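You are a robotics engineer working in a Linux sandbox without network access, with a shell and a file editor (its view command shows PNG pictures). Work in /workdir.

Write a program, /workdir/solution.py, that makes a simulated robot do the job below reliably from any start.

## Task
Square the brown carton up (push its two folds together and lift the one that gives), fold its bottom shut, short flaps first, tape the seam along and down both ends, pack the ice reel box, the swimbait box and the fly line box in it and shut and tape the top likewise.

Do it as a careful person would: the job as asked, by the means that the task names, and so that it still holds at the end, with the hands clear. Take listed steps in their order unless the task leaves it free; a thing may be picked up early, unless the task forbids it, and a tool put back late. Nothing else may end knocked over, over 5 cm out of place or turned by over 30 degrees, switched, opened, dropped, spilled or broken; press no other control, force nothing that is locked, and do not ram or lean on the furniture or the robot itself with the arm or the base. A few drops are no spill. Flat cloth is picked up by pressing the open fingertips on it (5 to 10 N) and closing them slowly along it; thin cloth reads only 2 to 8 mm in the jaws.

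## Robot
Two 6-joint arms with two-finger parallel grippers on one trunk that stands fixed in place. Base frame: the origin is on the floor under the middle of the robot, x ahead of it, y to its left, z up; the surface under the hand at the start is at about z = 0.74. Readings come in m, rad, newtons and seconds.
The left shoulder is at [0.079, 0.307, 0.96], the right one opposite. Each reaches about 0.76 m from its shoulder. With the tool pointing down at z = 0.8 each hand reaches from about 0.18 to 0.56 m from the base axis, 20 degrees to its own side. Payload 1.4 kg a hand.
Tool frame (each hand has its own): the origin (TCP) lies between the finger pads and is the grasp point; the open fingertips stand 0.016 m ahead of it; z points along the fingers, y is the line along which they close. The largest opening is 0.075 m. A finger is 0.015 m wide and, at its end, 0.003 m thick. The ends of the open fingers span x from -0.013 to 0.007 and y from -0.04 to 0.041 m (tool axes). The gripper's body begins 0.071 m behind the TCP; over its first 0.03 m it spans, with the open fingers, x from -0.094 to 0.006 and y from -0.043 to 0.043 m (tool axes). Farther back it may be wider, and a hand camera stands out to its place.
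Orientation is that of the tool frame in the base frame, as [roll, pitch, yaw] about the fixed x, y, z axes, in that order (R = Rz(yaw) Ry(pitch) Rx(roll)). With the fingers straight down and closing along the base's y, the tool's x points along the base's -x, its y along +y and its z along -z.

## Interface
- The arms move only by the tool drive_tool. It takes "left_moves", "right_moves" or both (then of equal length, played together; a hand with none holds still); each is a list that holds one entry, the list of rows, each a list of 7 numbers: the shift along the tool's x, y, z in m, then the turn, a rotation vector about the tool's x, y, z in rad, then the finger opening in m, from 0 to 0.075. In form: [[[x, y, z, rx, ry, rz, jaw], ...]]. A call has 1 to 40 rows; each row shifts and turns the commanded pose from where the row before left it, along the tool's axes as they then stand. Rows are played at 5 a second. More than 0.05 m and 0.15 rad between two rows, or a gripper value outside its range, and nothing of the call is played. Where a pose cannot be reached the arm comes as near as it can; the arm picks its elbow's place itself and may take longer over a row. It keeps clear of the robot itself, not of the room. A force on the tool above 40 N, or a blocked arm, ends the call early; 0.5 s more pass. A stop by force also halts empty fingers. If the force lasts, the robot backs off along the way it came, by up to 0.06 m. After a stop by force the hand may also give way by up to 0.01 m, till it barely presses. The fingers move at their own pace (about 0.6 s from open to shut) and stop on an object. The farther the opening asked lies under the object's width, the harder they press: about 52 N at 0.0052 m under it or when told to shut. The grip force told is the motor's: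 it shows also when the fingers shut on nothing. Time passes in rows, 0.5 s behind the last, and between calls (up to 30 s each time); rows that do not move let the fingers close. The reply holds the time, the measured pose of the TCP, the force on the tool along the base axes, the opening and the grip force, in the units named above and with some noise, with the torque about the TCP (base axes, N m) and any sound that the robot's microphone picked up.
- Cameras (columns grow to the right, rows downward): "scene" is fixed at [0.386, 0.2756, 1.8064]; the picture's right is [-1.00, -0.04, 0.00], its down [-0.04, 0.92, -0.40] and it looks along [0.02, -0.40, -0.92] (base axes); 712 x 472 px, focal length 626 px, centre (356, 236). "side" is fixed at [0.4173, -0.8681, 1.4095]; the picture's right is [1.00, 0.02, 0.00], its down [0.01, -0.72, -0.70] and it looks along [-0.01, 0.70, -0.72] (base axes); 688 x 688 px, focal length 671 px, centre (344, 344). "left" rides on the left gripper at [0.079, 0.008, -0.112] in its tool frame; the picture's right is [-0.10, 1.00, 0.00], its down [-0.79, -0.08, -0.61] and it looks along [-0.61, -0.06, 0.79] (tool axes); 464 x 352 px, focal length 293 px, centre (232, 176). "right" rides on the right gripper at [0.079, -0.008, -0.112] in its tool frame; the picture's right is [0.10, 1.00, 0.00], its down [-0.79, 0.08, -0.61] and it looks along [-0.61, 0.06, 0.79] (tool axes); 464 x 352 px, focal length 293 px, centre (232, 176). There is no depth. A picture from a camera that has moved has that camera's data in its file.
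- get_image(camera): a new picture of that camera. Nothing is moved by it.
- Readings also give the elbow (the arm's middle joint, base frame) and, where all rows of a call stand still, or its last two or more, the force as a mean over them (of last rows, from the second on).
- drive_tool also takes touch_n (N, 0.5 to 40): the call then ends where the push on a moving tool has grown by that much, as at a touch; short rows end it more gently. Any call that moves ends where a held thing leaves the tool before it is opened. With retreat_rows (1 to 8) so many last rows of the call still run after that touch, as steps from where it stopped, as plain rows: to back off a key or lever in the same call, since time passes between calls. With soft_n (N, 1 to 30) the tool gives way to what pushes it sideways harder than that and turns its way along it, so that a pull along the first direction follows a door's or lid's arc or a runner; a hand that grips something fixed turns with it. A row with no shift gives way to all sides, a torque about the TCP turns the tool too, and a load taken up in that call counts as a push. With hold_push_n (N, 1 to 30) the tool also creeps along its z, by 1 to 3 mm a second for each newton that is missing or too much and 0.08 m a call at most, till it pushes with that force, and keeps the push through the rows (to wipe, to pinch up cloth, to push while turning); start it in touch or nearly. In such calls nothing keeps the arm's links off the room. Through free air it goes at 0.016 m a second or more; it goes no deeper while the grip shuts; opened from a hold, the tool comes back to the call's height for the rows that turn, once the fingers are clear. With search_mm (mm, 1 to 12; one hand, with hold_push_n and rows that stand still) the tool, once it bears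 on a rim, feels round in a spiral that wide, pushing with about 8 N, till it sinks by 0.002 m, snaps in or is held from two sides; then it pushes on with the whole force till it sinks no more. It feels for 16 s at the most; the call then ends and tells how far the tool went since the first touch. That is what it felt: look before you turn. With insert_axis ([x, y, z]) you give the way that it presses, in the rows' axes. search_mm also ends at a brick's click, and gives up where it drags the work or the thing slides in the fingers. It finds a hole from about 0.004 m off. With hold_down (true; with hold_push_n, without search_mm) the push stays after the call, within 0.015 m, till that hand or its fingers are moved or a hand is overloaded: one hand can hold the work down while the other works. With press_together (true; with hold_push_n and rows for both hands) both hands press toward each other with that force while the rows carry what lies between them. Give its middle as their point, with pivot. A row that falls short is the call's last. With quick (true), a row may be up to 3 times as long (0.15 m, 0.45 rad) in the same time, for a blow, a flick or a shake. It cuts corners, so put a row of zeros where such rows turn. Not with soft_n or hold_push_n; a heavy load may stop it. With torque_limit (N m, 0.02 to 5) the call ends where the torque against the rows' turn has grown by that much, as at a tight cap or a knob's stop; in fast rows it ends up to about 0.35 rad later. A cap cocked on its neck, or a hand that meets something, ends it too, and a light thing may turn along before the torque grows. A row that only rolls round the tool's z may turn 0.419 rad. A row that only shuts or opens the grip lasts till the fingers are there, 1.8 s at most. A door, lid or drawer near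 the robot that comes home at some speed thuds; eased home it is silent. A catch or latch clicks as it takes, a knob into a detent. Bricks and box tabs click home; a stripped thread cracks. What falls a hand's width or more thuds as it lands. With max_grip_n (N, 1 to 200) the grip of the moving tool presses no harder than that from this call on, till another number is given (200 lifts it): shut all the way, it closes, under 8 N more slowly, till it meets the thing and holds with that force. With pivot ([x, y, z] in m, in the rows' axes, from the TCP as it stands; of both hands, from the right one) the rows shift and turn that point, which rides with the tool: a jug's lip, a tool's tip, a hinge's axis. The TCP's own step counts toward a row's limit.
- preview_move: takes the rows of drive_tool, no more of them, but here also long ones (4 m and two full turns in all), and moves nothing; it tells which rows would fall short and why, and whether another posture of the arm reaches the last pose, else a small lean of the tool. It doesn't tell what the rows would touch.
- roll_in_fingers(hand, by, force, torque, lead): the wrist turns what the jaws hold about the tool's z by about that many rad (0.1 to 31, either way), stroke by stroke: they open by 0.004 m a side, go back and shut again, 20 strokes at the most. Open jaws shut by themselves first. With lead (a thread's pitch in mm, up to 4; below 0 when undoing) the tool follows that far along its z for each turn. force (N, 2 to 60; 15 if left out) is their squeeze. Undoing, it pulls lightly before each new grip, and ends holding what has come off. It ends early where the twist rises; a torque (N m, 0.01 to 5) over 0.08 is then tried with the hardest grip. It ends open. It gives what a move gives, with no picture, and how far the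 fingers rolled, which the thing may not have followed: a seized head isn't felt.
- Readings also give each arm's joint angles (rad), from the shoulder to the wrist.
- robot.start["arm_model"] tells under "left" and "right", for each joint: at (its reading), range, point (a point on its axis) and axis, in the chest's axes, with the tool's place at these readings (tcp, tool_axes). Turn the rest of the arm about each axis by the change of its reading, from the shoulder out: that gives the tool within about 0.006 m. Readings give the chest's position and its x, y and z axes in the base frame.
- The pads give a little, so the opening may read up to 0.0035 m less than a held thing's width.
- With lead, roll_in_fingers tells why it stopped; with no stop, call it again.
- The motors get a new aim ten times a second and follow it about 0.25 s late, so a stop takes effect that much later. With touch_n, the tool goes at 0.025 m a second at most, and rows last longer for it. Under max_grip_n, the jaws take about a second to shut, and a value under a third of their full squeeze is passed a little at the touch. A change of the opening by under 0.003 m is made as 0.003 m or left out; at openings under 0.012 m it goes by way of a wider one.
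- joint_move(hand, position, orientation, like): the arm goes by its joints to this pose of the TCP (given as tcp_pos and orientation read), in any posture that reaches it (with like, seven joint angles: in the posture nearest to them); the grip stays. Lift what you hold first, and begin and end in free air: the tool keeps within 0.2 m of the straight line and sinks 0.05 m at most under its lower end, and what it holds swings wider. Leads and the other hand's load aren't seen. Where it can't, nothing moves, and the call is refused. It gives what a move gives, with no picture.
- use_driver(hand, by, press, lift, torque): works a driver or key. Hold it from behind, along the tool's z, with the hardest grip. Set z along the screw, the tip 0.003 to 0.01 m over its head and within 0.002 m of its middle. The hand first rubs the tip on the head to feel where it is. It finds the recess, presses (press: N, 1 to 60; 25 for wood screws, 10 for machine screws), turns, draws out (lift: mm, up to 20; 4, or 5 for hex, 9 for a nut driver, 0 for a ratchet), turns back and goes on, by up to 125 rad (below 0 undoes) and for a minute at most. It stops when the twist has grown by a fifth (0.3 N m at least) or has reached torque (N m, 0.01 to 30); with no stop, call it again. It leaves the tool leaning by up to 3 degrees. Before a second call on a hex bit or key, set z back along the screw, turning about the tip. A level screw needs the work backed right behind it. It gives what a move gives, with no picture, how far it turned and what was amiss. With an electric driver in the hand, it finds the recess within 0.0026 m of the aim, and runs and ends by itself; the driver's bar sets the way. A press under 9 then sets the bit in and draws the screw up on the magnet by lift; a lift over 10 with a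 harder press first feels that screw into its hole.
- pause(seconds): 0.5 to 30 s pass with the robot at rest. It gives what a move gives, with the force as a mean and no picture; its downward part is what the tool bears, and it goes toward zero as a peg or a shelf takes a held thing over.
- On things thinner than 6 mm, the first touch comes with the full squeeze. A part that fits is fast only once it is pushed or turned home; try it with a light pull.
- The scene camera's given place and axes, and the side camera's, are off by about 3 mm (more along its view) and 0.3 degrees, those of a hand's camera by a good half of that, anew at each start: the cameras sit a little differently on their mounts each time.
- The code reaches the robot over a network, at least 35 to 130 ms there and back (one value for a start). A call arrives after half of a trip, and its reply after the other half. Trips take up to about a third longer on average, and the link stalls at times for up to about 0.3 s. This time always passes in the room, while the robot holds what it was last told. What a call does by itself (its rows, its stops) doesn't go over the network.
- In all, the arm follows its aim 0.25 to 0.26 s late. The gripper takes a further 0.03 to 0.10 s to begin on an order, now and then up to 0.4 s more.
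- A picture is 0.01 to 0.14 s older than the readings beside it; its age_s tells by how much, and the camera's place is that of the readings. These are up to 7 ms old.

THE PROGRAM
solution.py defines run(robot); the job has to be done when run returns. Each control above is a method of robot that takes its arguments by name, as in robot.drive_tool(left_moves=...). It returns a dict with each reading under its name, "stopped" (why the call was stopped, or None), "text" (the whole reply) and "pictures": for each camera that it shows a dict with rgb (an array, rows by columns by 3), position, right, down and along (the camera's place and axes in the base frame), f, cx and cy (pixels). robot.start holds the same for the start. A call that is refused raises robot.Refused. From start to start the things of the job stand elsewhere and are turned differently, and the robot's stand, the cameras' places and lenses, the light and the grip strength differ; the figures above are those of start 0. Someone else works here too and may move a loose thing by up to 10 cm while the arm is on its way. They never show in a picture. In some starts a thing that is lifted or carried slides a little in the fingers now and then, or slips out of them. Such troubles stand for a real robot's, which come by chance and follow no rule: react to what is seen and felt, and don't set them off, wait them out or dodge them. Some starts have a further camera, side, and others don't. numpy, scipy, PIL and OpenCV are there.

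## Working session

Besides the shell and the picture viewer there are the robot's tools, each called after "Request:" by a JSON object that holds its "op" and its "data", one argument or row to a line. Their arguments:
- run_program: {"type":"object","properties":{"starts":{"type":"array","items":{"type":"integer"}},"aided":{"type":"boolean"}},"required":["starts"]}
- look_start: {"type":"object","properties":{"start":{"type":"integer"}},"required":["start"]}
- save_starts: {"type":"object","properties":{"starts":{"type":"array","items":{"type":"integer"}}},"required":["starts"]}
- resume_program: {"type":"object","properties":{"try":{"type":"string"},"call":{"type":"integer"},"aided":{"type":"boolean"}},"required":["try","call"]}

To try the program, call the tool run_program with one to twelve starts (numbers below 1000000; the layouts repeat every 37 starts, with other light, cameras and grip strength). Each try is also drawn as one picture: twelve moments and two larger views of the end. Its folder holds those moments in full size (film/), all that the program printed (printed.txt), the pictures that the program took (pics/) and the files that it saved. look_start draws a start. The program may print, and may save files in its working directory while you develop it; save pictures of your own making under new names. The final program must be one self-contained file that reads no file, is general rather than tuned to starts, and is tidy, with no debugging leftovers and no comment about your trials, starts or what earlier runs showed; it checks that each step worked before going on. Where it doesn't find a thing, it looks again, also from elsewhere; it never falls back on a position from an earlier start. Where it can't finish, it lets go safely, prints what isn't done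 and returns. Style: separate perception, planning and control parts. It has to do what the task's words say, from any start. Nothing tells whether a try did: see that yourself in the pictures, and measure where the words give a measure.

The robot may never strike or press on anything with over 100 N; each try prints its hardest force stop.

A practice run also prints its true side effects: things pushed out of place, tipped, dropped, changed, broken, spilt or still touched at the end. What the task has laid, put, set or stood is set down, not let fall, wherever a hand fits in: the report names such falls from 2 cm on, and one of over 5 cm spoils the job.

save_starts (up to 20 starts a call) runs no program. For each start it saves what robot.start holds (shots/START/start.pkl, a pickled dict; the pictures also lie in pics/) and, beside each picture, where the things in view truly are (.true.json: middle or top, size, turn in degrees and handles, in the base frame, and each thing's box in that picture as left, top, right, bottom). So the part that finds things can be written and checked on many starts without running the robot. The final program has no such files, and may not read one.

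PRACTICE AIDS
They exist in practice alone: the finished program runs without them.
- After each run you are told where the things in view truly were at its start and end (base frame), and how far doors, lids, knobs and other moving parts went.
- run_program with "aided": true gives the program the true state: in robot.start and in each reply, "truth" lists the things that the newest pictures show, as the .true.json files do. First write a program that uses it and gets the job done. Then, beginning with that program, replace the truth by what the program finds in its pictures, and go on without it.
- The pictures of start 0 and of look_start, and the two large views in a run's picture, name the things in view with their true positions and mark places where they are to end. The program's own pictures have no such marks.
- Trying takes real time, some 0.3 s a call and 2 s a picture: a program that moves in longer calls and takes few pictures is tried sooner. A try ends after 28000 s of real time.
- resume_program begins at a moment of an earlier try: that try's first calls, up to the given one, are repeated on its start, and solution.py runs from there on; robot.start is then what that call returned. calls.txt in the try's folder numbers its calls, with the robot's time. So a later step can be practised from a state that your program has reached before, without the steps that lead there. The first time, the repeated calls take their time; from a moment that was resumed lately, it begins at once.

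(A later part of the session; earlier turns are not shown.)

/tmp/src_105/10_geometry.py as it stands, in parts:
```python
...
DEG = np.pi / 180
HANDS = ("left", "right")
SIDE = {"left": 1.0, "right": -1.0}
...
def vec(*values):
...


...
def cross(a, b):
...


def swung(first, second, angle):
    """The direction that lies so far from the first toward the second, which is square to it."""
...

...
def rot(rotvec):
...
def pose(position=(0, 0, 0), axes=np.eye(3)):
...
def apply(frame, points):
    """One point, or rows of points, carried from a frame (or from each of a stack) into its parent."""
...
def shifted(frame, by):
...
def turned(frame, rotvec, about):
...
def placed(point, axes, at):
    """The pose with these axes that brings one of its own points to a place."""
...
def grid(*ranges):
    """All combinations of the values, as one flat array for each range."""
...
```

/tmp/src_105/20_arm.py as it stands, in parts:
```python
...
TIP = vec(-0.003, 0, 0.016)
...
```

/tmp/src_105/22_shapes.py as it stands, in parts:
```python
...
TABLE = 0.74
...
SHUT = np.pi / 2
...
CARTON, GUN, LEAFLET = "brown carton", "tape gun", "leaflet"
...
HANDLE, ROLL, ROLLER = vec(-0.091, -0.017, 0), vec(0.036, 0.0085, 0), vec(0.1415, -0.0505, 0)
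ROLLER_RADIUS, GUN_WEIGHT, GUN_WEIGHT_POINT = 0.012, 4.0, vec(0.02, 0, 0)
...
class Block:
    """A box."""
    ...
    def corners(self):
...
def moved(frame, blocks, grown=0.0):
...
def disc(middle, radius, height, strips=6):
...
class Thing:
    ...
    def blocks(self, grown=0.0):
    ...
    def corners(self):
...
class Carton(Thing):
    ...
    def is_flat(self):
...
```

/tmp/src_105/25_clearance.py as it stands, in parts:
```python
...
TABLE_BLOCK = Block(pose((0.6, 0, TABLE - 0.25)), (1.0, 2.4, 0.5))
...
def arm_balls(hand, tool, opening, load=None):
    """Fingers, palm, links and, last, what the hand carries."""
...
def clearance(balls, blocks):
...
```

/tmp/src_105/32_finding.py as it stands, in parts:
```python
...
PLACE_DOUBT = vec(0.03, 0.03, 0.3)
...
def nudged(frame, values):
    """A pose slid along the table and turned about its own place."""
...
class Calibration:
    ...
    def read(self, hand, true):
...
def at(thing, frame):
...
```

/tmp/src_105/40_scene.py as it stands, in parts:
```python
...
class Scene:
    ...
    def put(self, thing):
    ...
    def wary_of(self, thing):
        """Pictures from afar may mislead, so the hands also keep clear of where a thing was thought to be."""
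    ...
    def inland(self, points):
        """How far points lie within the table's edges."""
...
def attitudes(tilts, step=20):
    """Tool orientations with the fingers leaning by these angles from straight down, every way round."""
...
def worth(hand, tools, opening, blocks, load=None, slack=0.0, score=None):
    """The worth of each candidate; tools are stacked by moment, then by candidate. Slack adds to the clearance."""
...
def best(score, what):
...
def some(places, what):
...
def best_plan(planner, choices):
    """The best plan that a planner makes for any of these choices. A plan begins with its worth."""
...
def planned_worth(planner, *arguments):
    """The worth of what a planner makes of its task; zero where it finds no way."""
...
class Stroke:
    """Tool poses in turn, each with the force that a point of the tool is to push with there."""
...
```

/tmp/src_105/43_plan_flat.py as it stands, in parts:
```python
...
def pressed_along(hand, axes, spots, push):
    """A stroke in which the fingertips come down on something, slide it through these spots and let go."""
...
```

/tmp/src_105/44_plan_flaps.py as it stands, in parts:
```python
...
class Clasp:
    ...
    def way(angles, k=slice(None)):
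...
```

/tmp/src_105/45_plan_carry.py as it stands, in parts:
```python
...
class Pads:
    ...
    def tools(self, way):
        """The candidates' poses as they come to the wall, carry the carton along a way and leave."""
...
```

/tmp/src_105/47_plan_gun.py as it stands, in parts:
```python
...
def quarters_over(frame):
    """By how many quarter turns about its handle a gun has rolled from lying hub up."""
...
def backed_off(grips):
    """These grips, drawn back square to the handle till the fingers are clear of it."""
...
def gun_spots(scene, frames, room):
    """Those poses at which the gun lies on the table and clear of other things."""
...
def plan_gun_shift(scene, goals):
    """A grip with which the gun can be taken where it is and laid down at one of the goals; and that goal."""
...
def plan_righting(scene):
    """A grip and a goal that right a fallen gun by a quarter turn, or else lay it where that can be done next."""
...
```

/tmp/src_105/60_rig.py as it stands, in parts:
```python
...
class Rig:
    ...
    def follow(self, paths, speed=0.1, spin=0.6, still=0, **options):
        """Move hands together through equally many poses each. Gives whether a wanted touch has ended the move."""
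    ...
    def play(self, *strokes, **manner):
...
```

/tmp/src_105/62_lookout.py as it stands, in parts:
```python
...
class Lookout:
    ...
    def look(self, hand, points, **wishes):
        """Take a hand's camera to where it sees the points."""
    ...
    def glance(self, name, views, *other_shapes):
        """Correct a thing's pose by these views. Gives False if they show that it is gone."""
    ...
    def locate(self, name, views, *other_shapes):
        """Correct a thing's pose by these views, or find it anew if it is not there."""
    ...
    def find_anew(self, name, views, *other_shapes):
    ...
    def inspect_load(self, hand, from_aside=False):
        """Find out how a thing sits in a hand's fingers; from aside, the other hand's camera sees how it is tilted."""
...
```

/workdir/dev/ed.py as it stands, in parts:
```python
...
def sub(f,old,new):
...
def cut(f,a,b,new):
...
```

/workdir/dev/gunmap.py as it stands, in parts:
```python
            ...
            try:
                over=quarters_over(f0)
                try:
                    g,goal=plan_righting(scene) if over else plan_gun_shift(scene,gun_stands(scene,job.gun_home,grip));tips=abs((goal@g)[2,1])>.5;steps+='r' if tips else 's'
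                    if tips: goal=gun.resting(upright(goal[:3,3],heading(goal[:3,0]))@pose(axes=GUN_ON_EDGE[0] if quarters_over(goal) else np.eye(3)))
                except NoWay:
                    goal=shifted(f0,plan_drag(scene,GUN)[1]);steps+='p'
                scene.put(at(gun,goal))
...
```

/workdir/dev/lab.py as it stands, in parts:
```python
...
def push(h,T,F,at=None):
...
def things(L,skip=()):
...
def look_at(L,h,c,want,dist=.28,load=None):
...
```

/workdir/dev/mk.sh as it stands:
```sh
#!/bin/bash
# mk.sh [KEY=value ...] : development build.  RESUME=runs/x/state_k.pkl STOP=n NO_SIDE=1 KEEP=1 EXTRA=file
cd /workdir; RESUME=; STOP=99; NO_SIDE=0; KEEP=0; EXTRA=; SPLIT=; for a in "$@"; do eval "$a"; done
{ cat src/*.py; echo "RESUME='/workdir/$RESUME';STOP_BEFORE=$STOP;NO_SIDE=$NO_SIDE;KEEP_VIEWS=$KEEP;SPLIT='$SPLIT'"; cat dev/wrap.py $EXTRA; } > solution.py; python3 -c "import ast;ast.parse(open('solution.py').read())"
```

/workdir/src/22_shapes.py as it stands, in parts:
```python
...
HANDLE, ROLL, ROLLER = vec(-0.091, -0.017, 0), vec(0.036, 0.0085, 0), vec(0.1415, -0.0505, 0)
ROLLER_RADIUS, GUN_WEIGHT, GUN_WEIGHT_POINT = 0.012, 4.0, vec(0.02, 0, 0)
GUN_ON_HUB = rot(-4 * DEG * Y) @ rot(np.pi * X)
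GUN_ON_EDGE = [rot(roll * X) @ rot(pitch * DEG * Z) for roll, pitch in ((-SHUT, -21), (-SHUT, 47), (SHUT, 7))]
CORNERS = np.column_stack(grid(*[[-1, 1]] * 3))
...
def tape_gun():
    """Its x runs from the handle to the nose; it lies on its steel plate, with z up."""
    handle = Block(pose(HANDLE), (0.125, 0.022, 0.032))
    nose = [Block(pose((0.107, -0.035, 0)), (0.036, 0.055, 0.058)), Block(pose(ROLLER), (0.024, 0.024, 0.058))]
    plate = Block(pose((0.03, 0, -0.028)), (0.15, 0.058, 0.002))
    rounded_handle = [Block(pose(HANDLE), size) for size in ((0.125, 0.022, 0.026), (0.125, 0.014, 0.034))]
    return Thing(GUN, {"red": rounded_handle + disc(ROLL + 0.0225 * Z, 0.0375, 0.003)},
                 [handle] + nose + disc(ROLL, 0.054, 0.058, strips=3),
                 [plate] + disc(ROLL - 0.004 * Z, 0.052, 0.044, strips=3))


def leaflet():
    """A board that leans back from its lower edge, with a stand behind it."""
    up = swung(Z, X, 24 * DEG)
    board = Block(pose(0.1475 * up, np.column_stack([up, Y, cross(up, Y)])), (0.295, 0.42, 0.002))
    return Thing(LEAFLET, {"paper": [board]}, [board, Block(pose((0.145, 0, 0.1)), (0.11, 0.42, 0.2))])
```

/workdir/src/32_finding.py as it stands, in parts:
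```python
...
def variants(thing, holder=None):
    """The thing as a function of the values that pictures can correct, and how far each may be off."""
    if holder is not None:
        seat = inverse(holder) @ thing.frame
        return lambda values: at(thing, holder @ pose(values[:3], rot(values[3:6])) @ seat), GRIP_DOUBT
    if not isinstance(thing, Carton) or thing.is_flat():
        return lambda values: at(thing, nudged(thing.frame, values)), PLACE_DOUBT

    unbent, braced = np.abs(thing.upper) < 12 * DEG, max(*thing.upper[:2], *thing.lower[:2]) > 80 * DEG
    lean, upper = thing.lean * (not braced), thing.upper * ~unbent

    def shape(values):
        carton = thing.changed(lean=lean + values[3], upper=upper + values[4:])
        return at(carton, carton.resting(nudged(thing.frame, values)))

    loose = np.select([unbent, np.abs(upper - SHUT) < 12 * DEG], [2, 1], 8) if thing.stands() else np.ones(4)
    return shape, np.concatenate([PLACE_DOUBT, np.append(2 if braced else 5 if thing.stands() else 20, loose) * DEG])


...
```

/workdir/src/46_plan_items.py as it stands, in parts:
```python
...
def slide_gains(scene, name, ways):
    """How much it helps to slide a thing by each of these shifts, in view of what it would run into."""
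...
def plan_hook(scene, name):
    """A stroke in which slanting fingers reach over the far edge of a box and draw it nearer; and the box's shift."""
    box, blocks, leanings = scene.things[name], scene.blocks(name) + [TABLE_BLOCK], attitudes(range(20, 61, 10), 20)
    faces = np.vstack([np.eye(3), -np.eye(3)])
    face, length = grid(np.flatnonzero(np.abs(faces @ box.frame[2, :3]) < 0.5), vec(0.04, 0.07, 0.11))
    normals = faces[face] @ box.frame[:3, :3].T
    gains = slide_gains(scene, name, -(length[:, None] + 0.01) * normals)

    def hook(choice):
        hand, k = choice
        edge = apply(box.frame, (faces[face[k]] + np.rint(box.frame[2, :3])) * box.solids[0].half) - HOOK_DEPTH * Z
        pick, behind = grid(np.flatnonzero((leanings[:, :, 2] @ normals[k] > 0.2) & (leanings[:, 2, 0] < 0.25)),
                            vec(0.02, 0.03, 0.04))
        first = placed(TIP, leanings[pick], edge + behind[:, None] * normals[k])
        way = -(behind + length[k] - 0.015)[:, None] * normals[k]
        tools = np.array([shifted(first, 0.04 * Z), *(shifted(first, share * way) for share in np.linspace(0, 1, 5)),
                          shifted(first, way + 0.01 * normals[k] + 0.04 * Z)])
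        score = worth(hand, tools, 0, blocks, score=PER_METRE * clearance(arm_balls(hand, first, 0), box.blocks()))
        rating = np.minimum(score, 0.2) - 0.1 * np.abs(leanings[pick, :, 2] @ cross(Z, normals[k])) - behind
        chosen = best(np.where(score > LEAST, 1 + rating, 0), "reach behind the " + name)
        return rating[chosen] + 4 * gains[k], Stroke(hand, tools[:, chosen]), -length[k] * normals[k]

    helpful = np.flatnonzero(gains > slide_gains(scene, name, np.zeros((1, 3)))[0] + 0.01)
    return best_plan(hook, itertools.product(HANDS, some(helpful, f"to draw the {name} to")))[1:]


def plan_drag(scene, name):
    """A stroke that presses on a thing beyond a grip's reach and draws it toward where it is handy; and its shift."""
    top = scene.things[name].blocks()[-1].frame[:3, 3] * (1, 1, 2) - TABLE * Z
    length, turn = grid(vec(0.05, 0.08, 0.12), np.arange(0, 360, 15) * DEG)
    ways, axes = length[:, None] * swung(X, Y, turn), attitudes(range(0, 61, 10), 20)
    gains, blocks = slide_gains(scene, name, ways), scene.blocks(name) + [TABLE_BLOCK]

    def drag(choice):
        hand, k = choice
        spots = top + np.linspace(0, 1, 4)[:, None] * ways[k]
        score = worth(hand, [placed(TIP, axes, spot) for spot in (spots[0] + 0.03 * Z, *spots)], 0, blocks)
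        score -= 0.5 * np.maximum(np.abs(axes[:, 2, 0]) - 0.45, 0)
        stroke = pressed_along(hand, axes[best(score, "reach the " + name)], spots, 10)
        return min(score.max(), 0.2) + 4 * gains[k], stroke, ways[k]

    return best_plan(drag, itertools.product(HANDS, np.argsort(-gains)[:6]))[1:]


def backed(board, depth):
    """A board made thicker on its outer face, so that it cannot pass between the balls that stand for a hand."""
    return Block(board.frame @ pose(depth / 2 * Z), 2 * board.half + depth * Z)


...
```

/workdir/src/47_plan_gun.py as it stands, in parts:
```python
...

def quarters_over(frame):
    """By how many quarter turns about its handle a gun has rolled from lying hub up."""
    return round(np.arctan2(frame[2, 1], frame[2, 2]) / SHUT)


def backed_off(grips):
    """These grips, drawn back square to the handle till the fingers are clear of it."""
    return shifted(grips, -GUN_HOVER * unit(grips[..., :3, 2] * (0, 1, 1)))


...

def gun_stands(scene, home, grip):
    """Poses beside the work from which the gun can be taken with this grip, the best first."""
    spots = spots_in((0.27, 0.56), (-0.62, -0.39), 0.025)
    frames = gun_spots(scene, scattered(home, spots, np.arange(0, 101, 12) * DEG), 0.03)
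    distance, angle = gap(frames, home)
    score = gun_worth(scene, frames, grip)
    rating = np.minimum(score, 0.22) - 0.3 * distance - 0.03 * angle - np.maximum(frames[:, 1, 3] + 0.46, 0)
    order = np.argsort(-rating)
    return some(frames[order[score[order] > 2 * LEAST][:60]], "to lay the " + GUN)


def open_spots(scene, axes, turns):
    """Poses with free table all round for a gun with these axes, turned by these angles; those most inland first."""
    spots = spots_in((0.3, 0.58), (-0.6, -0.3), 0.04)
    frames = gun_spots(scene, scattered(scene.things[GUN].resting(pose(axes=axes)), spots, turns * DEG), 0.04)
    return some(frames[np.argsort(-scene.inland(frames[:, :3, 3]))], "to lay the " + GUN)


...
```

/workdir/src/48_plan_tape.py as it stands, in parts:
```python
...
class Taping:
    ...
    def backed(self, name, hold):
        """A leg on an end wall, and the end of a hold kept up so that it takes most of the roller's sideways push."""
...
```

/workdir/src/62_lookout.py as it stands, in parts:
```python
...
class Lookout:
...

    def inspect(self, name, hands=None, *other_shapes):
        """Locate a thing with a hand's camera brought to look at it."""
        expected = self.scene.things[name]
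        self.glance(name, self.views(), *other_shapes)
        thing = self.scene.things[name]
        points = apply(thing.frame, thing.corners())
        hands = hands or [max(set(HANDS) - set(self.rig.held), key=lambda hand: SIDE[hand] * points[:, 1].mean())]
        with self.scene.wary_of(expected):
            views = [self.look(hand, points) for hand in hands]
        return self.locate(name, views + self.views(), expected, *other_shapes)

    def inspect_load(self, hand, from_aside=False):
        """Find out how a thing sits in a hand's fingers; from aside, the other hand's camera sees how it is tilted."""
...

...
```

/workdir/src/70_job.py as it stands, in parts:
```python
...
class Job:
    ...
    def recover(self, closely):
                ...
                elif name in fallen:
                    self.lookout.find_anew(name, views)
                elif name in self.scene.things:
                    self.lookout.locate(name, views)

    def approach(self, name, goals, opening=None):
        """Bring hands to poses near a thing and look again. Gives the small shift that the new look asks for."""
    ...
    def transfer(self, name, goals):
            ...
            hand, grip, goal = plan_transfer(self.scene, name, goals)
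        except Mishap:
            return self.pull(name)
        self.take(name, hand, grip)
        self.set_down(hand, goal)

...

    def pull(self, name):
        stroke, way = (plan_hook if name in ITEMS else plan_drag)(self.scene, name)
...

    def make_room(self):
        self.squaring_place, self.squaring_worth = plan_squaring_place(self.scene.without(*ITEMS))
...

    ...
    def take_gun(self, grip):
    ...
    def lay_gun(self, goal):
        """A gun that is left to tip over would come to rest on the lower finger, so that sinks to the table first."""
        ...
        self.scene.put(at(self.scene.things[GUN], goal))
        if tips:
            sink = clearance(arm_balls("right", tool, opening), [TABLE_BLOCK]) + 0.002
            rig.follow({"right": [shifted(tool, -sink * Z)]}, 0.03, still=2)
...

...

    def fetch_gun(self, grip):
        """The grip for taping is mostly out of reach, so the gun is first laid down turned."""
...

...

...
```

```bash
cd /workdir && cp -r src /tmp/src_108 && python3 - <<'E'
import sys;sys.path.insert(0,'dev')
from ed import *
# planning
cut('46','def plan_drag(scene, name):','def backed(board, depth):','')
sub('46','''draw it nearer; and the box's shift."""''','''draw it nearer; and its pose then."""''')
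sub('46','''Stroke(hand, tools[:, chosen]), -length[k] * normals[k]''','''Stroke(hand, tools[:, chosen]), shifted(box.frame, slides[k])''')
sub('46','''    gains = slide_gains(scene, name, -(length[:, None] + 0.01) * normals)
''','''    slides = -length[:, None] * normals
    gains = slide_gains(scene, name, slides - 0.01 * normals)
''')
sub('47','''def gun_stands(scene, home, grip):''','''def drag_on_gun(scene, hand, start, way, blocks=()):
    """The worth of pressing the fingertips on a spot of the gun and drawing them along a way, and that stroke."""
    axes, spots = attitudes(range(0, 61, 10), 20), start + np.linspace(0, 1, 4)[:, None] * way
    score = worth(hand, [placed(TIP, axes, spot) for spot in (start + 0.03 * Z, *spots)], 0,
                  [*scene.blocks(GUN), *blocks, TABLE_BLOCK])
    score -= 0.5 * np.maximum(np.abs(axes[:, 2, 0]) - 0.45, 0)
    return min(score.max(), 0.2), pressed_along(hand, axes[best(score, "reach the " + GUN)], spots, 10)


def plan_drag(scene):
    """A stroke that draws a gun beyond a grip's reach toward where it is handy; and its pose then."""
    gun = scene.things[GUN]
    top = apply(gun.frame, ROLL) * (1, 1, 2) - TABLE * Z
    length, turn = grid(vec(0.05, 0.08, 0.12), np.arange(0, 360, 15) * DEG)
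    ways = length[:, None] * swung(X, Y, turn)
    gains = slide_gains(scene, GUN, ways)

    def drag(choice):
        hand, k = choice
        score, stroke = drag_on_gun(scene, hand, top, ways[k])
        return score + 4 * gains[k], stroke, shifted(gun.frame, ways[k])

    return best_plan(drag, itertools.product(HANDS, np.argsort(-gains)[:6]))[1:]


def plan_topple(scene):
    """A stroke on the roll of a gun that stands on edge, which tips it onto its plate; and its pose then."""
    gun = scene.things[GUN]
    middle, hub = apply(gun.frame, ROLL), gun.frame[:3, 2]
    foot = middle * (1, 1, 0) + TABLE * Z - GUN_WIDTH / 2 * hub
    goal, = some(gun_spots(scene, turned(gun.frame, SHUT * cross(hub, Z), foot)[None], 0.003), "to tip the " + GUN)
    start = middle + ROLL_RADIUS * Z - 0.008 * hub
    return best_plan(lambda hand: drag_on_gun(scene, hand, start, -0.065 * hub, gun.blocks()[:1]), HANDS)[1], goal


def gun_stands(scene, home, grip):''')
sub('47','''    return some(frames[np.argsort(-scene.inland(frames[:, :3, 3]))], "to lay the " + GUN)''','''    frames = frames[scene.inland(apply(frames, HANDLE - 0.06 * X)) > 0.015]
    return some(frames[np.argsort(-scene.inland(frames[:, :3, 3]))], "to lay the " + GUN)''')
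sub('22','ROLLER_RADIUS, GUN_WEIGHT, GUN_WEIGHT_POINT = 0.012, 4.0, vec(0.02, 0, 0)','ROLL_RADIUS, ROLLER_RADIUS, GUN_WIDTH, GUN_WEIGHT, GUN_WEIGHT_POINT = 0.054, 0.012, 0.058, 4.0, vec(0.02, 0, 0)')
sub('22','(0.036, 0.055, 0.058)), Block(pose(ROLLER), (0.024, 0.024, 0.058))]','(0.036, 0.055, GUN_WIDTH)), Block(pose(ROLLER), (0.024, 0.024, GUN_WIDTH))]')
sub('22','disc(ROLL, 0.054, 0.058, strips=3)','disc(ROLL, ROLL_RADIUS, GUN_WIDTH, strips=3)')
sub('22','((-SHUT, -21), (-SHUT, 47), (SHUT, 7))]','((-SHUT, -21), (-SHUT, 27), (-SHUT, 47), (SHUT, 7))]')
sub('22','GUN_ON_EDGE = [rot(roll * X) @ rot(pitch * DEG * Z) for roll, pitch in ((-SHUT, -21), (-SHUT, 27), (-SHUT, 47), (SHUT, 7))]','GUN_ON_EDGE = [rot(over * SHUT * X) @ rot(pitch * DEG * Z) for over, pitch in ((-1, -21), (-1, 27), (-1, 47), (1, 7))]')
cut('47','def quarters_over(frame):','def backed_off(grips):','')
sub('22','def leaflet():','''def quarters_over(frame):
    """By how many quarter turns about its handle a gun has rolled from lying hub up."""
    return round(np.arctan2(frame[2, 1], frame[2, 2]) / SHUT)


def leaflet():''')
sub('32','''    if not isinstance(thing, Carton) or thing.is_flat():
        return lambda values: at(thing, nudged''','''    if thing.name == GUN and quarters_over(thing.frame) % 2:
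        return (lambda values: at(thing, nudged(thing.frame, values) @ turned(pose(), values[3] * Z, ROLL)),
                np.append(PLACE_DOUBT, 6 * DEG))
    if not isinstance(thing, Carton) or thing.is_flat():
        return lambda values: at(thing, nudged''')
# lookout
cut('62','    def inspect(self, name, hands=None, *other_shapes):','    def inspect_load(','''    def look_at(self, name, hands=None):
        """Views of a thing from these hands, or else from the free one on its side, and from the fixed cameras."""
        thing = self.scene.things[name]
        points = apply(thing.frame, thing.corners())
        hands = hands or [max(set(HANDS) - set(self.rig.held), key=lambda hand: SIDE[hand] * points[:, 1].mean())]
        return [self.look(hand, points) for hand in hands] + self.views()

    def inspect(self, name, hands=None, *other_shapes):
        """Locate a thing with a hand's camera brought to look at it."""
        expected = self.scene.things[name]
        self.glance(name, self.views(), *other_shapes)
        with self.scene.wary_of(expected):
            views = self.look_at(name, hands)
        return self.locate(name, views, expected, *other_shapes)

    def inspect_anew(self, name):
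        """Find out where and how a thing rests that has tumbled to about where it is thought to be."""
        self.find_anew(name, self.look_at(name))

''')
# job
sub('70','''                    self.lookout.find_anew(name, views)
''','''                    self.lookout.find_anew(name, views)
                    self.lookout.inspect_anew(name)
''')
sub('70','''        except Mishap:
            return self.pull(name)
''','''        except Mishap:
            return self.push(name, *plan_hook(self.scene, name))
''')
cut('70','    def pull(self, name):','    def make_room(self):','''    def push(self, name, stroke, goal):
        """Move a thing toward a pose without gripping it; the gun may roll over on the way."""
        shift = self.approach(name, {stroke.hand: stroke.tools[0]}, 0)
        self.rig.play(stroke.moved(shift), speed=0.05)
        self.scene.put(at(self.scene.things[name], shift @ goal))
        if name == GUN:
            return self.lookout.inspect_anew(name)
        self.lookout.inspect(name, [stroke.hand])

''')
cut('70','''        if tips:
            sink =''','    def fetch_gun(self, grip):','''        if not tips:
            rig.follow({"right": [hover]})
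            return self.lookout.locate(GUN, self.lookout.views("right"))
        sunk = shifted(tool, -(clearance(arm_balls("right", tool, opening), [TABLE_BLOCK]) + 0.002) * Z)
        rig.follow({"right": [sunk]}, 0.03, still=2)
        rig.follow({"right": [shifted(sunk, (hover - tool)[:3, 3] * (1, 1, 0)), hover]}, 0.06)
        self.lookout.inspect_anew(GUN)

    def shift_gun(self, goals):
        """Lay the gun down at one of these poses; one that has fallen is first drawn into reach and righted."""
        scene, fallen_over = self.scene, quarters_over(self.scene.things[GUN].frame)
        if fallen_over % 2 and planned_worth(plan_topple, scene):
            return self.push(GUN, *plan_topple(scene)[1:])
        try:
            grip, goal = plan_righting(scene) if fallen_over else plan_gun_shift(scene, goals)
        except NoWay:
            return self.push(GUN, *plan_drag(scene))
        self.take_gun(grip)
        self.lay_gun(goal)

''')
sub('47','''    return best_plan(lambda hand: drag_on_gun(scene, hand, start, -0.065 * hub, gun.blocks()[:1]), HANDS)[1], goal''','''    return *best_plan(lambda hand: drag_on_gun(scene, hand, start, -0.065 * hub, gun.blocks()[:1]), HANDS), goal''')
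sub('47','''    """A stroke on the roll of a gun that stands on edge, which tips it onto its plate; and its pose then."""''','''    """The worth of tipping a gun that stands on edge onto its plate, the stroke on its roll, and its pose then."""''')
E
sed -i "s/^patch(Job, 'pull'.*/patch(Job, 'push', lambda s, r, n, st, g: dlog('PULLED', n, st.hand, 'to', xyy(g), quarters_over(g)))/" exp/drop.py
python3 - <<'E'
s=open('/workdir/dev/gunmap.py').read()
s=s.replace("""                over=quarters_over(f0)
""","""                over=quarters_over(f0)
                if over%2 and planned_worth(plan_topple,scene): scene.put(at(gun,plan_topple(scene)[2]));steps+='t';continue
""").replace("goal=shifted(f0,plan_drag(scene,GUN)[1])","goal=plan_drag(scene)[1]").replace("'ABCDE'","'ABCDEF'")
open('/workdir/dev/gunmap.py','w').write(s)
E
bash dev/mk.sh; python3 dev/lint.py; sed -n '/def lay_gun/,/def shift_gun/p' src/70_job.py; (python3 dev/gunmap.py runs/108_start301 8 1 > /tmp/gm1 2>&1 &) ; time python3 dev/gunmap.py runs/108_start302 8 2; cat /tmp/gm1
```

```text
unused []
local unused sliding_ways {'_hand'}
3321 lines; >120: 0 >125: 0 max 120
dups []
    def lay_gun(self, goal):
        """A gun that is left to tip over would come to rest on the lower finger, so that sinks to the table first."""
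        rig, (_, grip) = self.rig, self.rig.held["right"]
        tool, hover = goal @ grip, goal @ backed_off(grip)
        tips = abs(tool[2, 1]) > 0.5
        opening = OPEN if tips and quarters_over(goal) else GUN_OPENING
        rig.travel("right", shifted(tool, 0.03 * Z))
        rig.follow({"right": [tool]}, 0.04)
        rig.release("right")
        rig.follow({"right": [tool]}, 0.04)
        rig.set_fingers("right", opening)
        self.scene.put(at(self.scene.things[GUN], goal))
        if not tips:
            rig.follow({"right": [hover]})
            return self.lookout.locate(GUN, self.lookout.views("right"))
        sunk = shifted(tool, -(clearance(arm_balls("right", tool, opening), [TABLE_BLOCK]) + 0.002) * Z)
        rig.follow({"right": [sunk]}, 0.03, still=2)
        rig.follow({"right": [shifted(sunk, (hover - tool)[:3, 3] * (1, 1, 0)), hover]}, 0.06)
        self.lookout.inspect_anew(GUN)

    def shift_gun(self, goals):
leaf (0.745,-0.239,0.740,2)
A s. s. s. s. s. ps. s. p.
B rts. rts. psrts.(0.58,-0.45,157) rts. pprt. prts. rts. prt.
C prs. tps. tps. prs. t. pptps.(0.68,-0.30,106) t. tps.
D ptps. tpps. rps. ts. t. pts. r. tps.
E pts. ts. ts. tps. pptp. r. r. ts.
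F tpps. ptps. tpps. tps. ts. ts. ts. pts.
leaf (0.633,-0.037,0.740,-1)
A s. s. . . s. s. p. ps.
B prts. rt. prt. rt. pprt. rt. rt. rrs.
C tps. r. tppp. ts. rs. pts. ts. ts.
D ts. pts. ts. pts. ts. ptps. ts. tp.
E r. ts. t. ts. pr. ts. tppps.(0.66,-0.61,84) ts.
F tps. r. ts. pts. ts. tpp. tpps. ts.
real	1m31.421s
user	1m28.485s
sys	0m1.484s
```

```bash
cd /workdir && bash dev/mk.sh STOP=8 EXTRA=exp/drop.py
```

```text
(no output)
```

Request:
{"op": "run_program", "data": {
  "starts": [312,313,314,315,316,317,318,319,320,321],
  "aided": true
}}

```text
start 312: the program ran to its end; ended at 981 s after 629 calls; force stops 0; side effects: none; picture: runs/109_start312/film.png
truly, at the start (base frame, m): ice reel box middle [0.498, 0.075, 0.76], turned -73.0 degrees; brown carton inside top [0.455, -0.135, 0.818], turned -78.0 degrees; swimbait box middle [0.624, 0.073, 0.755], turned -47.0 degrees; fly line box middle [0.571, 0.24, 0.757], turned -104.0 degrees; brown carton left bottom flap middle [0.408, -0.11, 0.748], turned to 0.0 degrees (shut 90.0, open 0.0); brown carton front bottom flap middle [0.412, -0.145, 0.742], turned to 0.0 degrees (shut 90.0, open 0.0); brown carton left wall middle [0.491, -0.092, 0.748], turned to 2.0 degrees (shut 90.0, open 0.0); brown carton back bottom flap middle [0.444, -0.291, 0.751], turned to 0.0 degrees (shut 90.0, open 0.0); brown carton right bottom flap middle [0.455, -0.325, 0.744], turned to -0.0 degrees (shut 90.0, open 0.0); brown carton back wall middle [0.531, -0.272, 0.751], turned to 178.0 degrees (shut 90.0, open 0.0); brown carton left top flap middle [0.574, -0.074, 0.748], turned to 0.0 degrees (shut 90.0, open 0.0); brown carton right wall middle [0.538, -0.307, 0.744], turned to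 2.0 degrees (shut 90.0, open 0.0); brown carton front top flap middle [0.586, -0.107, 0.742], turned to 0.0 degrees (shut 90.0, open 0.0); brown carton back top flap middle [0.618, -0.253, 0.751], turned to 0.0 degrees (shut 90.0, open 0.0); brown carton right top flap middle [0.621, -0.289, 0.744], turned to -0.0 degrees (shut 90.0, open 0.0)
truly, at the end (base frame, m): brown carton middle [0.512, -0.141, 0.866], turned 131.0 degrees; ice reel box middle [0.443, 0.275, 0.76], turned -73.0 degrees; swimbait box middle [0.522, 0.371, 0.755], turned -17.0 degrees; fly line box middle [0.571, 0.24, 0.757], turned -104.0 degrees; brown carton left wall middle [0.524, -0.274, 0.866], turned to 87.4 degrees (shut 90.0, open 0.0); brown carton left bottom flap middle [0.5, -0.244, 0.913], turned to 89.8 degrees (shut 90.0, open 0.0); brown carton left top flap middle [0.524, -0.274, 0.782], turned to 0.0 degrees (shut 90.0, open 0.0); brown carton back bottom flap middle [0.411, -0.219, 0.944], turned to 45.1 degrees (shut 90.0, open 0.0); brown carton back wall middle [0.391, -0.236, 0.866], turned to 92.6 degrees (shut 90.0, open 0.0); brown carton front bottom flap middle [0.491, -0.159, 0.944], turned to 44.6 degrees (shut 90.0, open 0.0); brown carton back top flap middle [0.391, -0.236, 0.778], turned to 0.2 degrees (shut 90.0, open 0.0); red tape gun middle [0.751, -0.32, 0.769], turned 122.0 degrees; brown carton right bottom flap middle [0.402, -0.134, 0.914], turned to 89.5 degrees (shut 90.0, open 0.0); brown carton front top flap middle [0.511, -0.142, 0.778], turned to 2.1 degrees (shut 90.0, open 0.0); brown carton right top flap middle [0.379, -0.104, 0.782], turned to -0.0 degrees (shut 90.0, open 0.0)
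truly, parts that move: brown carton left bottom flap turns from 90 (shut) to 0 (open) degrees: 0 at the start, -5.4 to 149 on the way, 89.8 at the end; brown carton front bottom flap turns from 90 (shut) to 0 (open) degrees: 0 at the start, -1.5 to 80 on the way, 44.6 at the end; brown carton left wall turns from 90 (shut) to 0 (open) degrees: 2 at the start, 2 to 135 on the way, 87.4 at the end; brown carton back bottom flap turns from 90 (shut) to 0 (open) degrees: 0 at the start, 0 to 80 on the way, 45.1 at the end; brown carton right bottom flap turns from 90 (shut) to 0 (open) degrees: -0 at the start, -0 to 148.2 on the way, 89.5 at the end; brown carton back wall turns from 90 (shut) to 0 (open) degrees: 178 at the start, 45 to 178 on the way, 92.6 at the end; brown carton left top flap turns from 90 (shut) to 0 (open) degrees: 0 at the start, 0 to 0 on the way, 0 at the end; brown carton right wall turns from 90 (shut) to 0 (open) degrees: 2 at the start, 2 to 135 on the way, 87.4 at the end
trying again: dropped on purpose
trying again: dropped on purpose
trying again: dropped on purpose
FAILED 7 taping the bottom Stuck('too many attempts have failed') achieve:2813<fetch_gun:3190<tape:3210<achieve:2806<seal:3205<run:3484

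start 313: the program ran to its end; ended at 1222 s after 711 calls; force stops 0; side effects: none; picture: runs/109_start313/film.png
truly, at the start (base frame, m): ice reel box middle [0.282, 0.111, 0.76], turned 175.0 degrees; brown carton inside top [0.27, -0.129, 0.818], turned -69.0 degrees; swimbait box middle [0.321, 0.254, 0.755], turned -82.0 degrees; fly line box middle [0.443, 0.109, 0.757], turned 125.0 degrees; brown carton left wall middle [0.299, -0.081, 0.748], turned to 2.0 degrees (shut 90.0, open 0.0); brown carton left bottom flap middle [0.22, -0.11, 0.748], turned to 0.0 degrees (shut 90.0, open 0.0); brown carton left top flap middle [0.379, -0.051, 0.748], turned to 0.0 degrees (shut 90.0, open 0.0); brown carton front bottom flap middle [0.228, -0.145, 0.742], turned to 0.0 degrees (shut 90.0, open 0.0); brown carton front top flap middle [0.395, -0.082, 0.742], turned to 0.0 degrees (shut 90.0, open 0.0); brown carton back wall middle [0.364, -0.254, 0.751], turned to 178.0 degrees (shut 90.0, open 0.0); brown carton back bottom flap middle [0.281, -0.285, 0.751], turned to 0.0 degrees (shut 90.0, open 0.0); brown carton back top flap middle [0.447, -0.223, 0.751], turned to 0.0 degrees (shut 90.0, open 0.0); brown carton right wall middle [0.376, -0.287, 0.744], turned to 2.0 degrees (shut 90.0, open 0.0); brown carton right bottom flap middle [0.297, -0.317, 0.744], turned to -0.0 degrees (shut 90.0, open 0.0); brown carton right top flap middle [0.456, -0.257, 0.744], turned to -0.0 degrees (shut 90.0, open 0.0); carton leaflet middle [0.696, -0.194, 0.873], turned -88.0 degrees
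truly, at the end (base frame, m): brown carton middle [0.487, -0.116, 0.866], turned 142.0 degrees; ice reel box middle [0.441, 0.323, 0.76], turned 115.0 degrees; brown carton inside top [0.44, -0.177, 0.911], turned 142.0 degrees; swimbait box middle [0.341, 0.274, 0.755], turned -53.0 degrees; fly line box middle [0.491, 0.199, 0.757], turned -176.0 degrees; brown carton right wall middle [0.35, -0.107, 0.866], turned to 88.0 degrees (shut 90.0, open 0.0); brown carton right top flap middle [0.35, -0.107, 0.782], turned to 0.0 degrees (shut 90.0, open 0.0); brown carton right bottom flap middle [0.379, -0.131, 0.913], turned to 90.2 degrees (shut 90.0, open 0.0); brown carton left bottom flap middle [0.497, -0.22, 0.913], turned to 90.2 degrees (shut 90.0, open 0.0); brown carton left wall middle [0.526, -0.244, 0.866], turned to 88.0 degrees (shut 90.0, open 0.0); brown carton front bottom flap middle [0.464, -0.146, 0.917], turned to 90.3 degrees (shut 90.0, open 0.0); brown carton front top flap middle [0.487, -0.117, 0.778], turned to 1.3 degrees (shut 90.0, open 0.0); brown carton back bottom flap middle [0.413, -0.204, 0.917], turned to 90.3 degrees (shut 90.0, open 0.0); brown carton left top flap middle [0.526, -0.244, 0.782], turned to 1.4 degrees (shut 90.0, open 0.0); brown carton back wall middle [0.389, -0.234, 0.866], turned to 92.0 degrees (shut 90.0, open 0.0); brown carton back top flap middle [0.389, -0.234, 0.778], turned to 0.0 degrees (shut 90.0, open 0.0)
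truly, parts that move: brown carton left wall turns from 90 (shut) to 0 (open) degrees: 2 at the start, 2 to 135 on the way, 88 at the end; brown carton left bottom flap turns from 90 (shut) to 0 (open) degrees: 0 at the start, -5.3 to 146.9 on the way, 90.2 at the end; brown carton left top flap turns from 90 (shut) to 0 (open) degrees: 0 at the start, 0 to 1.5 on the way, 1.4 at the end; brown carton front bottom flap turns from 90 (shut) to 0 (open) degrees: 0 at the start, 0 to 90.3 on the way, 90.3 at the end; brown carton front top flap turns from 90 (shut) to 0 (open) degrees: 0 at the start, 0 to 5.7 on the way, 1.3 at the end; brown carton back wall turns from 90 (shut) to 0 (open) degrees: 178 at the start, 45 to 178 on the way, 92 at the end; brown carton back bottom flap turns from 90 (shut) to 0 (open) degrees: 0 at the start, 0 to 90.3 on the way, 90.3 at the end; brown carton back top flap turns from 90 (shut) to 0 (open) degrees: 0 at the start, -0.6 to 3.4 on the way, 0 at the end
trying again: dropped on purpose
trying again: dropped on purpose
trying again: the arms find no way to reach the tape gun
trying again: dropped on purpose
trying again: dropped on purpose
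end call 711 t=1222 real=1495 w88 b 90 90 90 90 t 1 0 1 0 @0.487,-0.116,0.866 y142 t90

start 314: the program ran to its end; ended at 958 s after 536 calls; force stops 0; side effects: none; picture: runs/109_start314/film.png
truly, at the start (base frame, m): brown carton middle [0.49, 0.066, 0.742], turned -106.0 degrees; ice reel box middle [0.317, 0.181, 0.76], turned -147.0 degrees; brown carton inside top [0.447, 0.079, 0.818], turned -106.0 degrees; swimbait box middle [0.49, 0.278, 0.755], turned -155.0 degrees; fly line box middle [0.635, 0.219, 0.757], turned -172.0 degrees; brown carton back bottom flap middle [0.364, -0.054, 0.751], turned to 0.0 degrees (shut 90.0, open 0.0); brown carton right bottom flap middle [0.359, -0.089, 0.744], turned to -0.0 degrees (shut 90.0, open 0.0); brown carton back wall middle [0.45, -0.078, 0.751], turned to 178.0 degrees (shut 90.0, open 0.0); brown carton right wall middle [0.44, -0.112, 0.744], turned to 2.0 degrees (shut 90.0, open 0.0); brown carton front bottom flap middle [0.405, 0.09, 0.742], turned to 0.0 degrees (shut 90.0, open 0.0); brown carton left bottom flap middle [0.418, 0.123, 0.748], turned to 0.0 degrees (shut 90.0, open 0.0); brown carton back top flap middle [0.535, -0.102, 0.751], turned to 0.0 degrees (shut 90.0, open 0.0); brown carton right top flap middle [0.522, -0.135, 0.744], turned to -0.0 degrees (shut 90.0, open 0.0); brown carton left wall middle [0.5, 0.1, 0.748], turned to 2.0 degrees (shut 90.0, open 0.0); brown carton front top flap middle [0.576, 0.043, 0.742], turned to 0.0 degrees (shut 90.0, open 0.0); brown carton left top flap middle [0.582, 0.077, 0.748], turned to 0.0 degrees (shut 90.0, open 0.0)
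truly, at the end (base frame, m): brown carton middle [0.471, -0.136, 0.866], turned 140.0 degrees; ice reel box middle [0.341, 0.281, 0.76], turned -97.0 degrees; swimbait box middle [0.49, 0.278, 0.755], turned -155.0 degrees; fly line box middle [0.635, 0.219, 0.757], turned -172.0 degrees; red tape gun middle [0.654, -0.51, 0.767], turned 168.0 degrees; brown carton left top flap middle [0.505, -0.264, 0.782], turned to 0.0 degrees (shut 90.0, open 0.0); brown carton left wall middle [0.505, -0.264, 0.866], turned to 87.4 degrees (shut 90.0, open 0.0); brown carton left bottom flap middle [0.477, -0.239, 0.914], turned to 88.9 degrees (shut 90.0, open 0.0); brown carton back top flap middle [0.368, -0.249, 0.778], turned to 1.0 degrees (shut 90.0, open 0.0); brown carton back wall middle [0.367, -0.25, 0.866], turned to 92.6 degrees (shut 90.0, open 0.0); brown carton back bottom flap middle [0.385, -0.228, 0.943], turned to 46.4 degrees (shut 90.0, open 0.0); brown carton front top flap middle [0.47, -0.137, 0.778], turned to 2.1 degrees (shut 90.0, open 0.0); brown carton front bottom flap middle [0.453, -0.157, 0.943], turned to 46.9 degrees (shut 90.0, open 0.0); brown carton right bottom flap middle [0.361, -0.147, 0.914], turned to 89.4 degrees (shut 90.0, open 0.0); brown carton right top flap middle [0.333, -0.121, 0.782], turned to -0.0 degrees (shut 90.0, open 0.0); brown carton right wall middle [0.333, -0.121, 0.866], turned to 87.4 degrees (shut 90.0, open 0.0)
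truly, parts that move: brown carton back bottom flap turns from 90 (shut) to 0 (open) degrees: 0 at the start, -0.5 to 82.3 on the way, 46.4 at the end; brown carton right bottom flap turns from 90 (shut) to 0 (open) degrees: -0 at the start, -0.3 to 146.1 on the way, 89.4 at the end; brown carton back wall turns from 90 (shut) to 0 (open) degrees: 178 at the start, 45 to 178 on the way, 92.6 at the end; brown carton right wall turns from 90 (shut) to 0 (open) degrees: 2 at the start, 2 to 135 on the way, 87.4 at the end; brown carton front bottom flap turns from 90 (shut) to 0 (open) degrees: 0 at the start, -0.3 to 83.7 on the way, 46.9 at the end; brown carton left bottom flap turns from 90 (shut) to 0 (open) degrees: 0 at the start, -5.8 to 146.7 on the way, 88.9 at the end; brown carton back top flap turns from 90 (shut) to 0 (open) degrees: 0 at the start, 0 to 2.8 on the way, 1 at the end; brown carton right top flap turns from 90 (shut) to 0 (open) degrees: -0 at the start, -0 to -0 on the way, -0 at the end
trying again: the ice reel box has slipped out of the fingers
trying again: the ice reel box has slipped out of the fingers
trying again: dropped on purpose
trying again: dropped on purpose
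trying again: dropped on purpose
FAILED 7 taping the bottom Stuck('the tape gun is nowhere to be seen') search:2620<f:3376<f:3376<find_anew:2664<recover:2856<achieve:2810

start 315: the program ran to its end; ended at 1252 s after 748 calls; force stops 0; side effects: none; picture: runs/109_start315/film.png
truly, at the start (base frame, m): ice reel box middle [0.385, 0.248, 0.76], turned -47.0 degrees; brown carton inside top [0.528, 0.03, 0.818], turned 175.0 degrees; swimbait box middle [0.501, 0.204, 0.755], turned -113.0 degrees; fly line box middle [0.616, 0.187, 0.757], turned 130.0 degrees; brown carton right top flap middle [0.333, -0.083, 0.744], turned to -0.0 degrees (shut 90.0, open 0.0); brown carton back top flap middle [0.368, -0.09, 0.751], turned to 0.0 degrees (shut 90.0, open 0.0); brown carton right wall middle [0.34, 0.001, 0.744], turned to 2.0 degrees (shut 90.0, open 0.0); brown carton back wall middle [0.375, -0.001, 0.751], turned to 178.0 degrees (shut 90.0, open 0.0); brown carton back bottom flap middle [0.382, 0.087, 0.751], turned to 0.0 degrees (shut 90.0, open 0.0); brown carton right bottom flap middle [0.347, 0.086, 0.744], turned to -0.0 degrees (shut 90.0, open 0.0); brown carton front bottom flap middle [0.532, 0.075, 0.742], turned to 0.0 degrees (shut 90.0, open 0.0); brown carton front top flap middle [0.517, -0.102, 0.742], turned to 0.0 degrees (shut 90.0, open 0.0); brown carton left bottom flap middle [0.566, 0.068, 0.748], turned to 0.0 degrees (shut 90.0, open 0.0); brown carton left top flap middle [0.552, -0.102, 0.748], turned to 0.0 degrees (shut 90.0, open 0.0); brown carton left wall middle [0.559, -0.017, 0.748], turned to 2.0 degrees (shut 90.0, open 0.0)
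truly, at the end (base frame, m): brown carton middle [0.483, -0.129, 0.866], turned 136.0 degrees; ice reel box middle [0.384, 0.248, 0.76], turned -47.0 degrees; brown carton inside top [0.43, -0.184, 0.911], turned 136.0 degrees; swimbait box middle [0.444, 0.346, 0.755], turned 127.0 degrees; fly line box middle [0.616, 0.187, 0.757], turned 130.0 degrees; brown carton right bottom flap middle [0.374, -0.132, 0.913], turned to 90.2 degrees (shut 90.0, open 0.0); brown carton right wall middle [0.348, -0.104, 0.866], turned to 88.1 degrees (shut 90.0, open 0.0); brown carton front bottom flap middle [0.456, -0.156, 0.917], turned to 90.3 degrees (shut 90.0, open 0.0); brown carton left bottom flap middle [0.481, -0.233, 0.913], turned to 90.1 degrees (shut 90.0, open 0.0); brown carton left wall middle [0.508, -0.26, 0.866], turned to 88.1 degrees (shut 90.0, open 0.0); brown carton back bottom flap middle [0.399, -0.208, 0.917], turned to 90.3 degrees (shut 90.0, open 0.0); brown carton right top flap middle [0.348, -0.104, 0.782], turned to 0.1 degrees (shut 90.0, open 0.0); brown carton front top flap middle [0.482, -0.13, 0.778], turned to 1.4 degrees (shut 90.0, open 0.0); brown carton back wall middle [0.373, -0.236, 0.866], turned to 91.9 degrees (shut 90.0, open 0.0); brown carton left top flap middle [0.508, -0.26, 0.782], turned to 1.1 degrees (shut 90.0, open 0.0); red tape gun middle [0.509, -0.464, 0.769], turned 49.0 degrees
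truly, parts that move: brown carton right top flap turns from 90 (shut) to 0 (open) degrees: -0 at the start, -0 to 0.1 on the way, 0.1 at the end; brown carton back top flap turns from 90 (shut) to 0 (open) degrees: 0 at the start, -0.1 to 2.7 on the way, -0.1 at the end; brown carton right wall turns from 90 (shut) to 0 (open) degrees: 2 at the start, 2 to 135 on the way, 88.1 at the end; brown carton back wall turns from 90 (shut) to 0 (open) degrees: 178 at the start, 45 to 178 on the way, 91.9 at the end; brown carton back bottom flap turns from 90 (shut) to 0 (open) degrees: 0 at the start, 0 to 90.3 on the way, 90.3 at the end; brown carton right bottom flap turns from 90 (shut) to 0 (open) degrees: -0 at the start, -0 to 145.8 on the way, 90.2 at the end; brown carton front bottom flap turns from 90 (shut) to 0 (open) degrees: 0 at the start, 0 to 90.3 on the way, 90.3 at the end; brown carton front top flap turns from 90 (shut) to 0 (open) degrees: 0 at the start, 0 to 4.1 on the way, 1.4 at the end
trying again: dropped on purpose
trying again: dropped on purpose
trying again: dropped on purpose
trying again: dropped on purpose
end call 748 t=1252 real=1406 w88 b 90 90 90 90 t 1 0 1 -0? @0.483,-0.129,0.866 y136 t90

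start 316: the program ran to its end; ended at 732 s after 427 calls; force stops 0; side effects: none; picture: runs/109_start316/film.png
truly, at the start (base frame, m): brown carton middle [0.45, -0.042, 0.742], turned -69.0 degrees; ice reel box middle [0.36, 0.321, 0.76], turned 58.0 degrees; brown carton inside top [0.409, -0.058, 0.818], turned -69.0 degrees; swimbait box middle [0.4, 0.188, 0.755], turned 105.0 degrees; fly line box middle [0.543, 0.208, 0.757], turned 125.0 degrees; brown carton left bottom flap middle [0.358, -0.04, 0.748], turned to 0.0 degrees (shut 90.0, open 0.0); brown carton front bottom flap middle [0.367, -0.074, 0.742], turned to 0.0 degrees (shut 90.0, open 0.0); brown carton left wall middle [0.438, -0.009, 0.748], turned to 2.0 degrees (shut 90.0, open 0.0); brown carton back bottom flap middle [0.421, -0.214, 0.751], turned to 0.0 degrees (shut 90.0, open 0.0); brown carton left top flap middle [0.517, 0.021, 0.748], turned to 0.0 degrees (shut 90.0, open 0.0); brown carton right bottom flap middle [0.438, -0.245, 0.744], turned to -0.0 degrees (shut 90.0, open 0.0); brown carton front top flap middle [0.533, -0.01, 0.742], turned to 0.0 degrees (shut 90.0, open 0.0); brown carton back wall middle [0.504, -0.182, 0.751], turned to 178.0 degrees (shut 90.0, open 0.0); brown carton right wall middle [0.517, -0.215, 0.744], turned to 2.0 degrees (shut 90.0, open 0.0); brown carton back top flap middle [0.587, -0.15, 0.751], turned to 0.0 degrees (shut 90.0, open 0.0); brown carton right top flap middle [0.596, -0.184, 0.744], turned to -0.0 degrees (shut 90.0, open 0.0)
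truly, at the end (base frame, m): brown carton middle [0.485, -0.135, 0.866], turned 136.0 degrees; ice reel box middle [0.36, 0.321, 0.76], turned 58.0 degrees; swimbait box middle [0.445, 0.424, 0.755], turned 165.0 degrees; fly line box middle [0.543, 0.208, 0.757], turned 125.0 degrees; brown carton right bottom flap middle [0.376, -0.138, 0.915], turned to 88.1 degrees (shut 90.0, open 0.0); brown carton right wall middle [0.35, -0.11, 0.866], turned to 88.3 degrees (shut 90.0, open 0.0); brown carton back bottom flap middle [0.393, -0.223, 0.944], turned to 45.2 degrees (shut 90.0, open 0.0); brown carton left wall middle [0.51, -0.267, 0.866], turned to 88.3 degrees (shut 90.0, open 0.0); brown carton front bottom flap middle [0.466, -0.155, 0.943], turned to 46.5 degrees (shut 90.0, open 0.0); brown carton left bottom flap middle [0.483, -0.239, 0.914], turned to 89.1 degrees (shut 90.0, open 0.0); brown carton back wall middle [0.374, -0.242, 0.866], turned to 91.7 degrees (shut 90.0, open 0.0); brown carton right top flap middle [0.35, -0.11, 0.782], turned to -0.0 degrees (shut 90.0, open 0.0); brown carton left top flap middle [0.51, -0.267, 0.782], turned to 0.0 degrees (shut 90.0, open 0.0); brown carton back top flap middle [0.375, -0.242, 0.778], turned to 0.5 degrees (shut 90.0, open 0.0); brown carton front top flap middle [0.485, -0.136, 0.778], turned to 1.0 degrees (shut 90.0, open 0.0); red tape gun middle [0.707, -0.428, 0.769], turned 97.0 degrees
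truly, parts that move: brown carton left bottom flap turns from 90 (shut) to 0 (open) degrees: 0 at the start, -5.2 to 147.7 on the way, 89.1 at the end; brown carton front bottom flap turns from 90 (shut) to 0 (open) degrees: 0 at the start, 0 to 82.4 on the way, 46.5 at the end; brown carton left wall turns from 90 (shut) to 0 (open) degrees: 2 at the start, 2 to 135 on the way, 88.3 at the end; brown carton back bottom flap turns from 90 (shut) to 0 (open) degrees: 0 at the start, 0 to 80.2 on the way, 45.2 at the end; brown carton left top flap turns from 90 (shut) to 0 (open) degrees: 0 at the start, 0 to 0 on the way, 0 at the end; brown carton right bottom flap turns from 90 (shut) to 0 (open) degrees: -0 at the start, -0.1 to 145.4 on the way, 88.1 at the end; brown carton front top flap turns from 90 (shut) to 0 (open) degrees: 0 at the start, 0 to 4 on the way, 1 at the end; brown carton back wall turns from 90 (shut) to 0 (open) degrees: 178 at the start, 45 to 178 on the way, 91.7 at the end
trying again: dropped on purpose
FAILED 7 taping the bottom Stuck('too many attempts have failed') achieve:2813<fetch_gun:3190<tape:3210<achieve:2806<seal:3205<run:3484

start 317: the program ran to its end; ended at 1223 s after 729 calls; force stops 0; side effects: none; picture: runs/109_start317/film.png
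truly, at the start (base frame, m): ice reel box middle [0.36, 0.138, 0.76], turned -50.0 degrees; brown carton inside top [0.33, -0.198, 0.818], turned -78.0 degrees; swimbait box middle [0.523, 0.118, 0.755], turned -87.0 degrees; fly line box middle [0.596, -0.004, 0.757], turned 175.0 degrees; brown carton left bottom flap middle [0.283, -0.172, 0.748], turned to 0.0 degrees (shut 90.0, open 0.0); brown carton front bottom flap middle [0.287, -0.207, 0.742], turned to 0.0 degrees (shut 90.0, open 0.0); brown carton left wall middle [0.366, -0.154, 0.748], turned to 2.0 degrees (shut 90.0, open 0.0); brown carton left top flap middle [0.45, -0.137, 0.748], turned to 0.0 degrees (shut 90.0, open 0.0); brown carton back bottom flap middle [0.318, -0.354, 0.751], turned to 0.0 degrees (shut 90.0, open 0.0); brown carton front top flap middle [0.461, -0.17, 0.742], turned to 0.0 degrees (shut 90.0, open 0.0); brown carton back wall middle [0.405, -0.335, 0.751], turned to 178.0 degrees (shut 90.0, open 0.0); brown carton right bottom flap middle [0.329, -0.387, 0.744], turned to -0.0 degrees (shut 90.0, open 0.0); brown carton right wall middle [0.412, -0.37, 0.744], turned to 2.0 degrees (shut 90.0, open 0.0); brown carton back top flap middle [0.492, -0.317, 0.751], turned to 0.0 degrees (shut 90.0, open 0.0); brown carton right top flap middle [0.495, -0.352, 0.744], turned to -0.0 degrees (shut 90.0, open 0.0)
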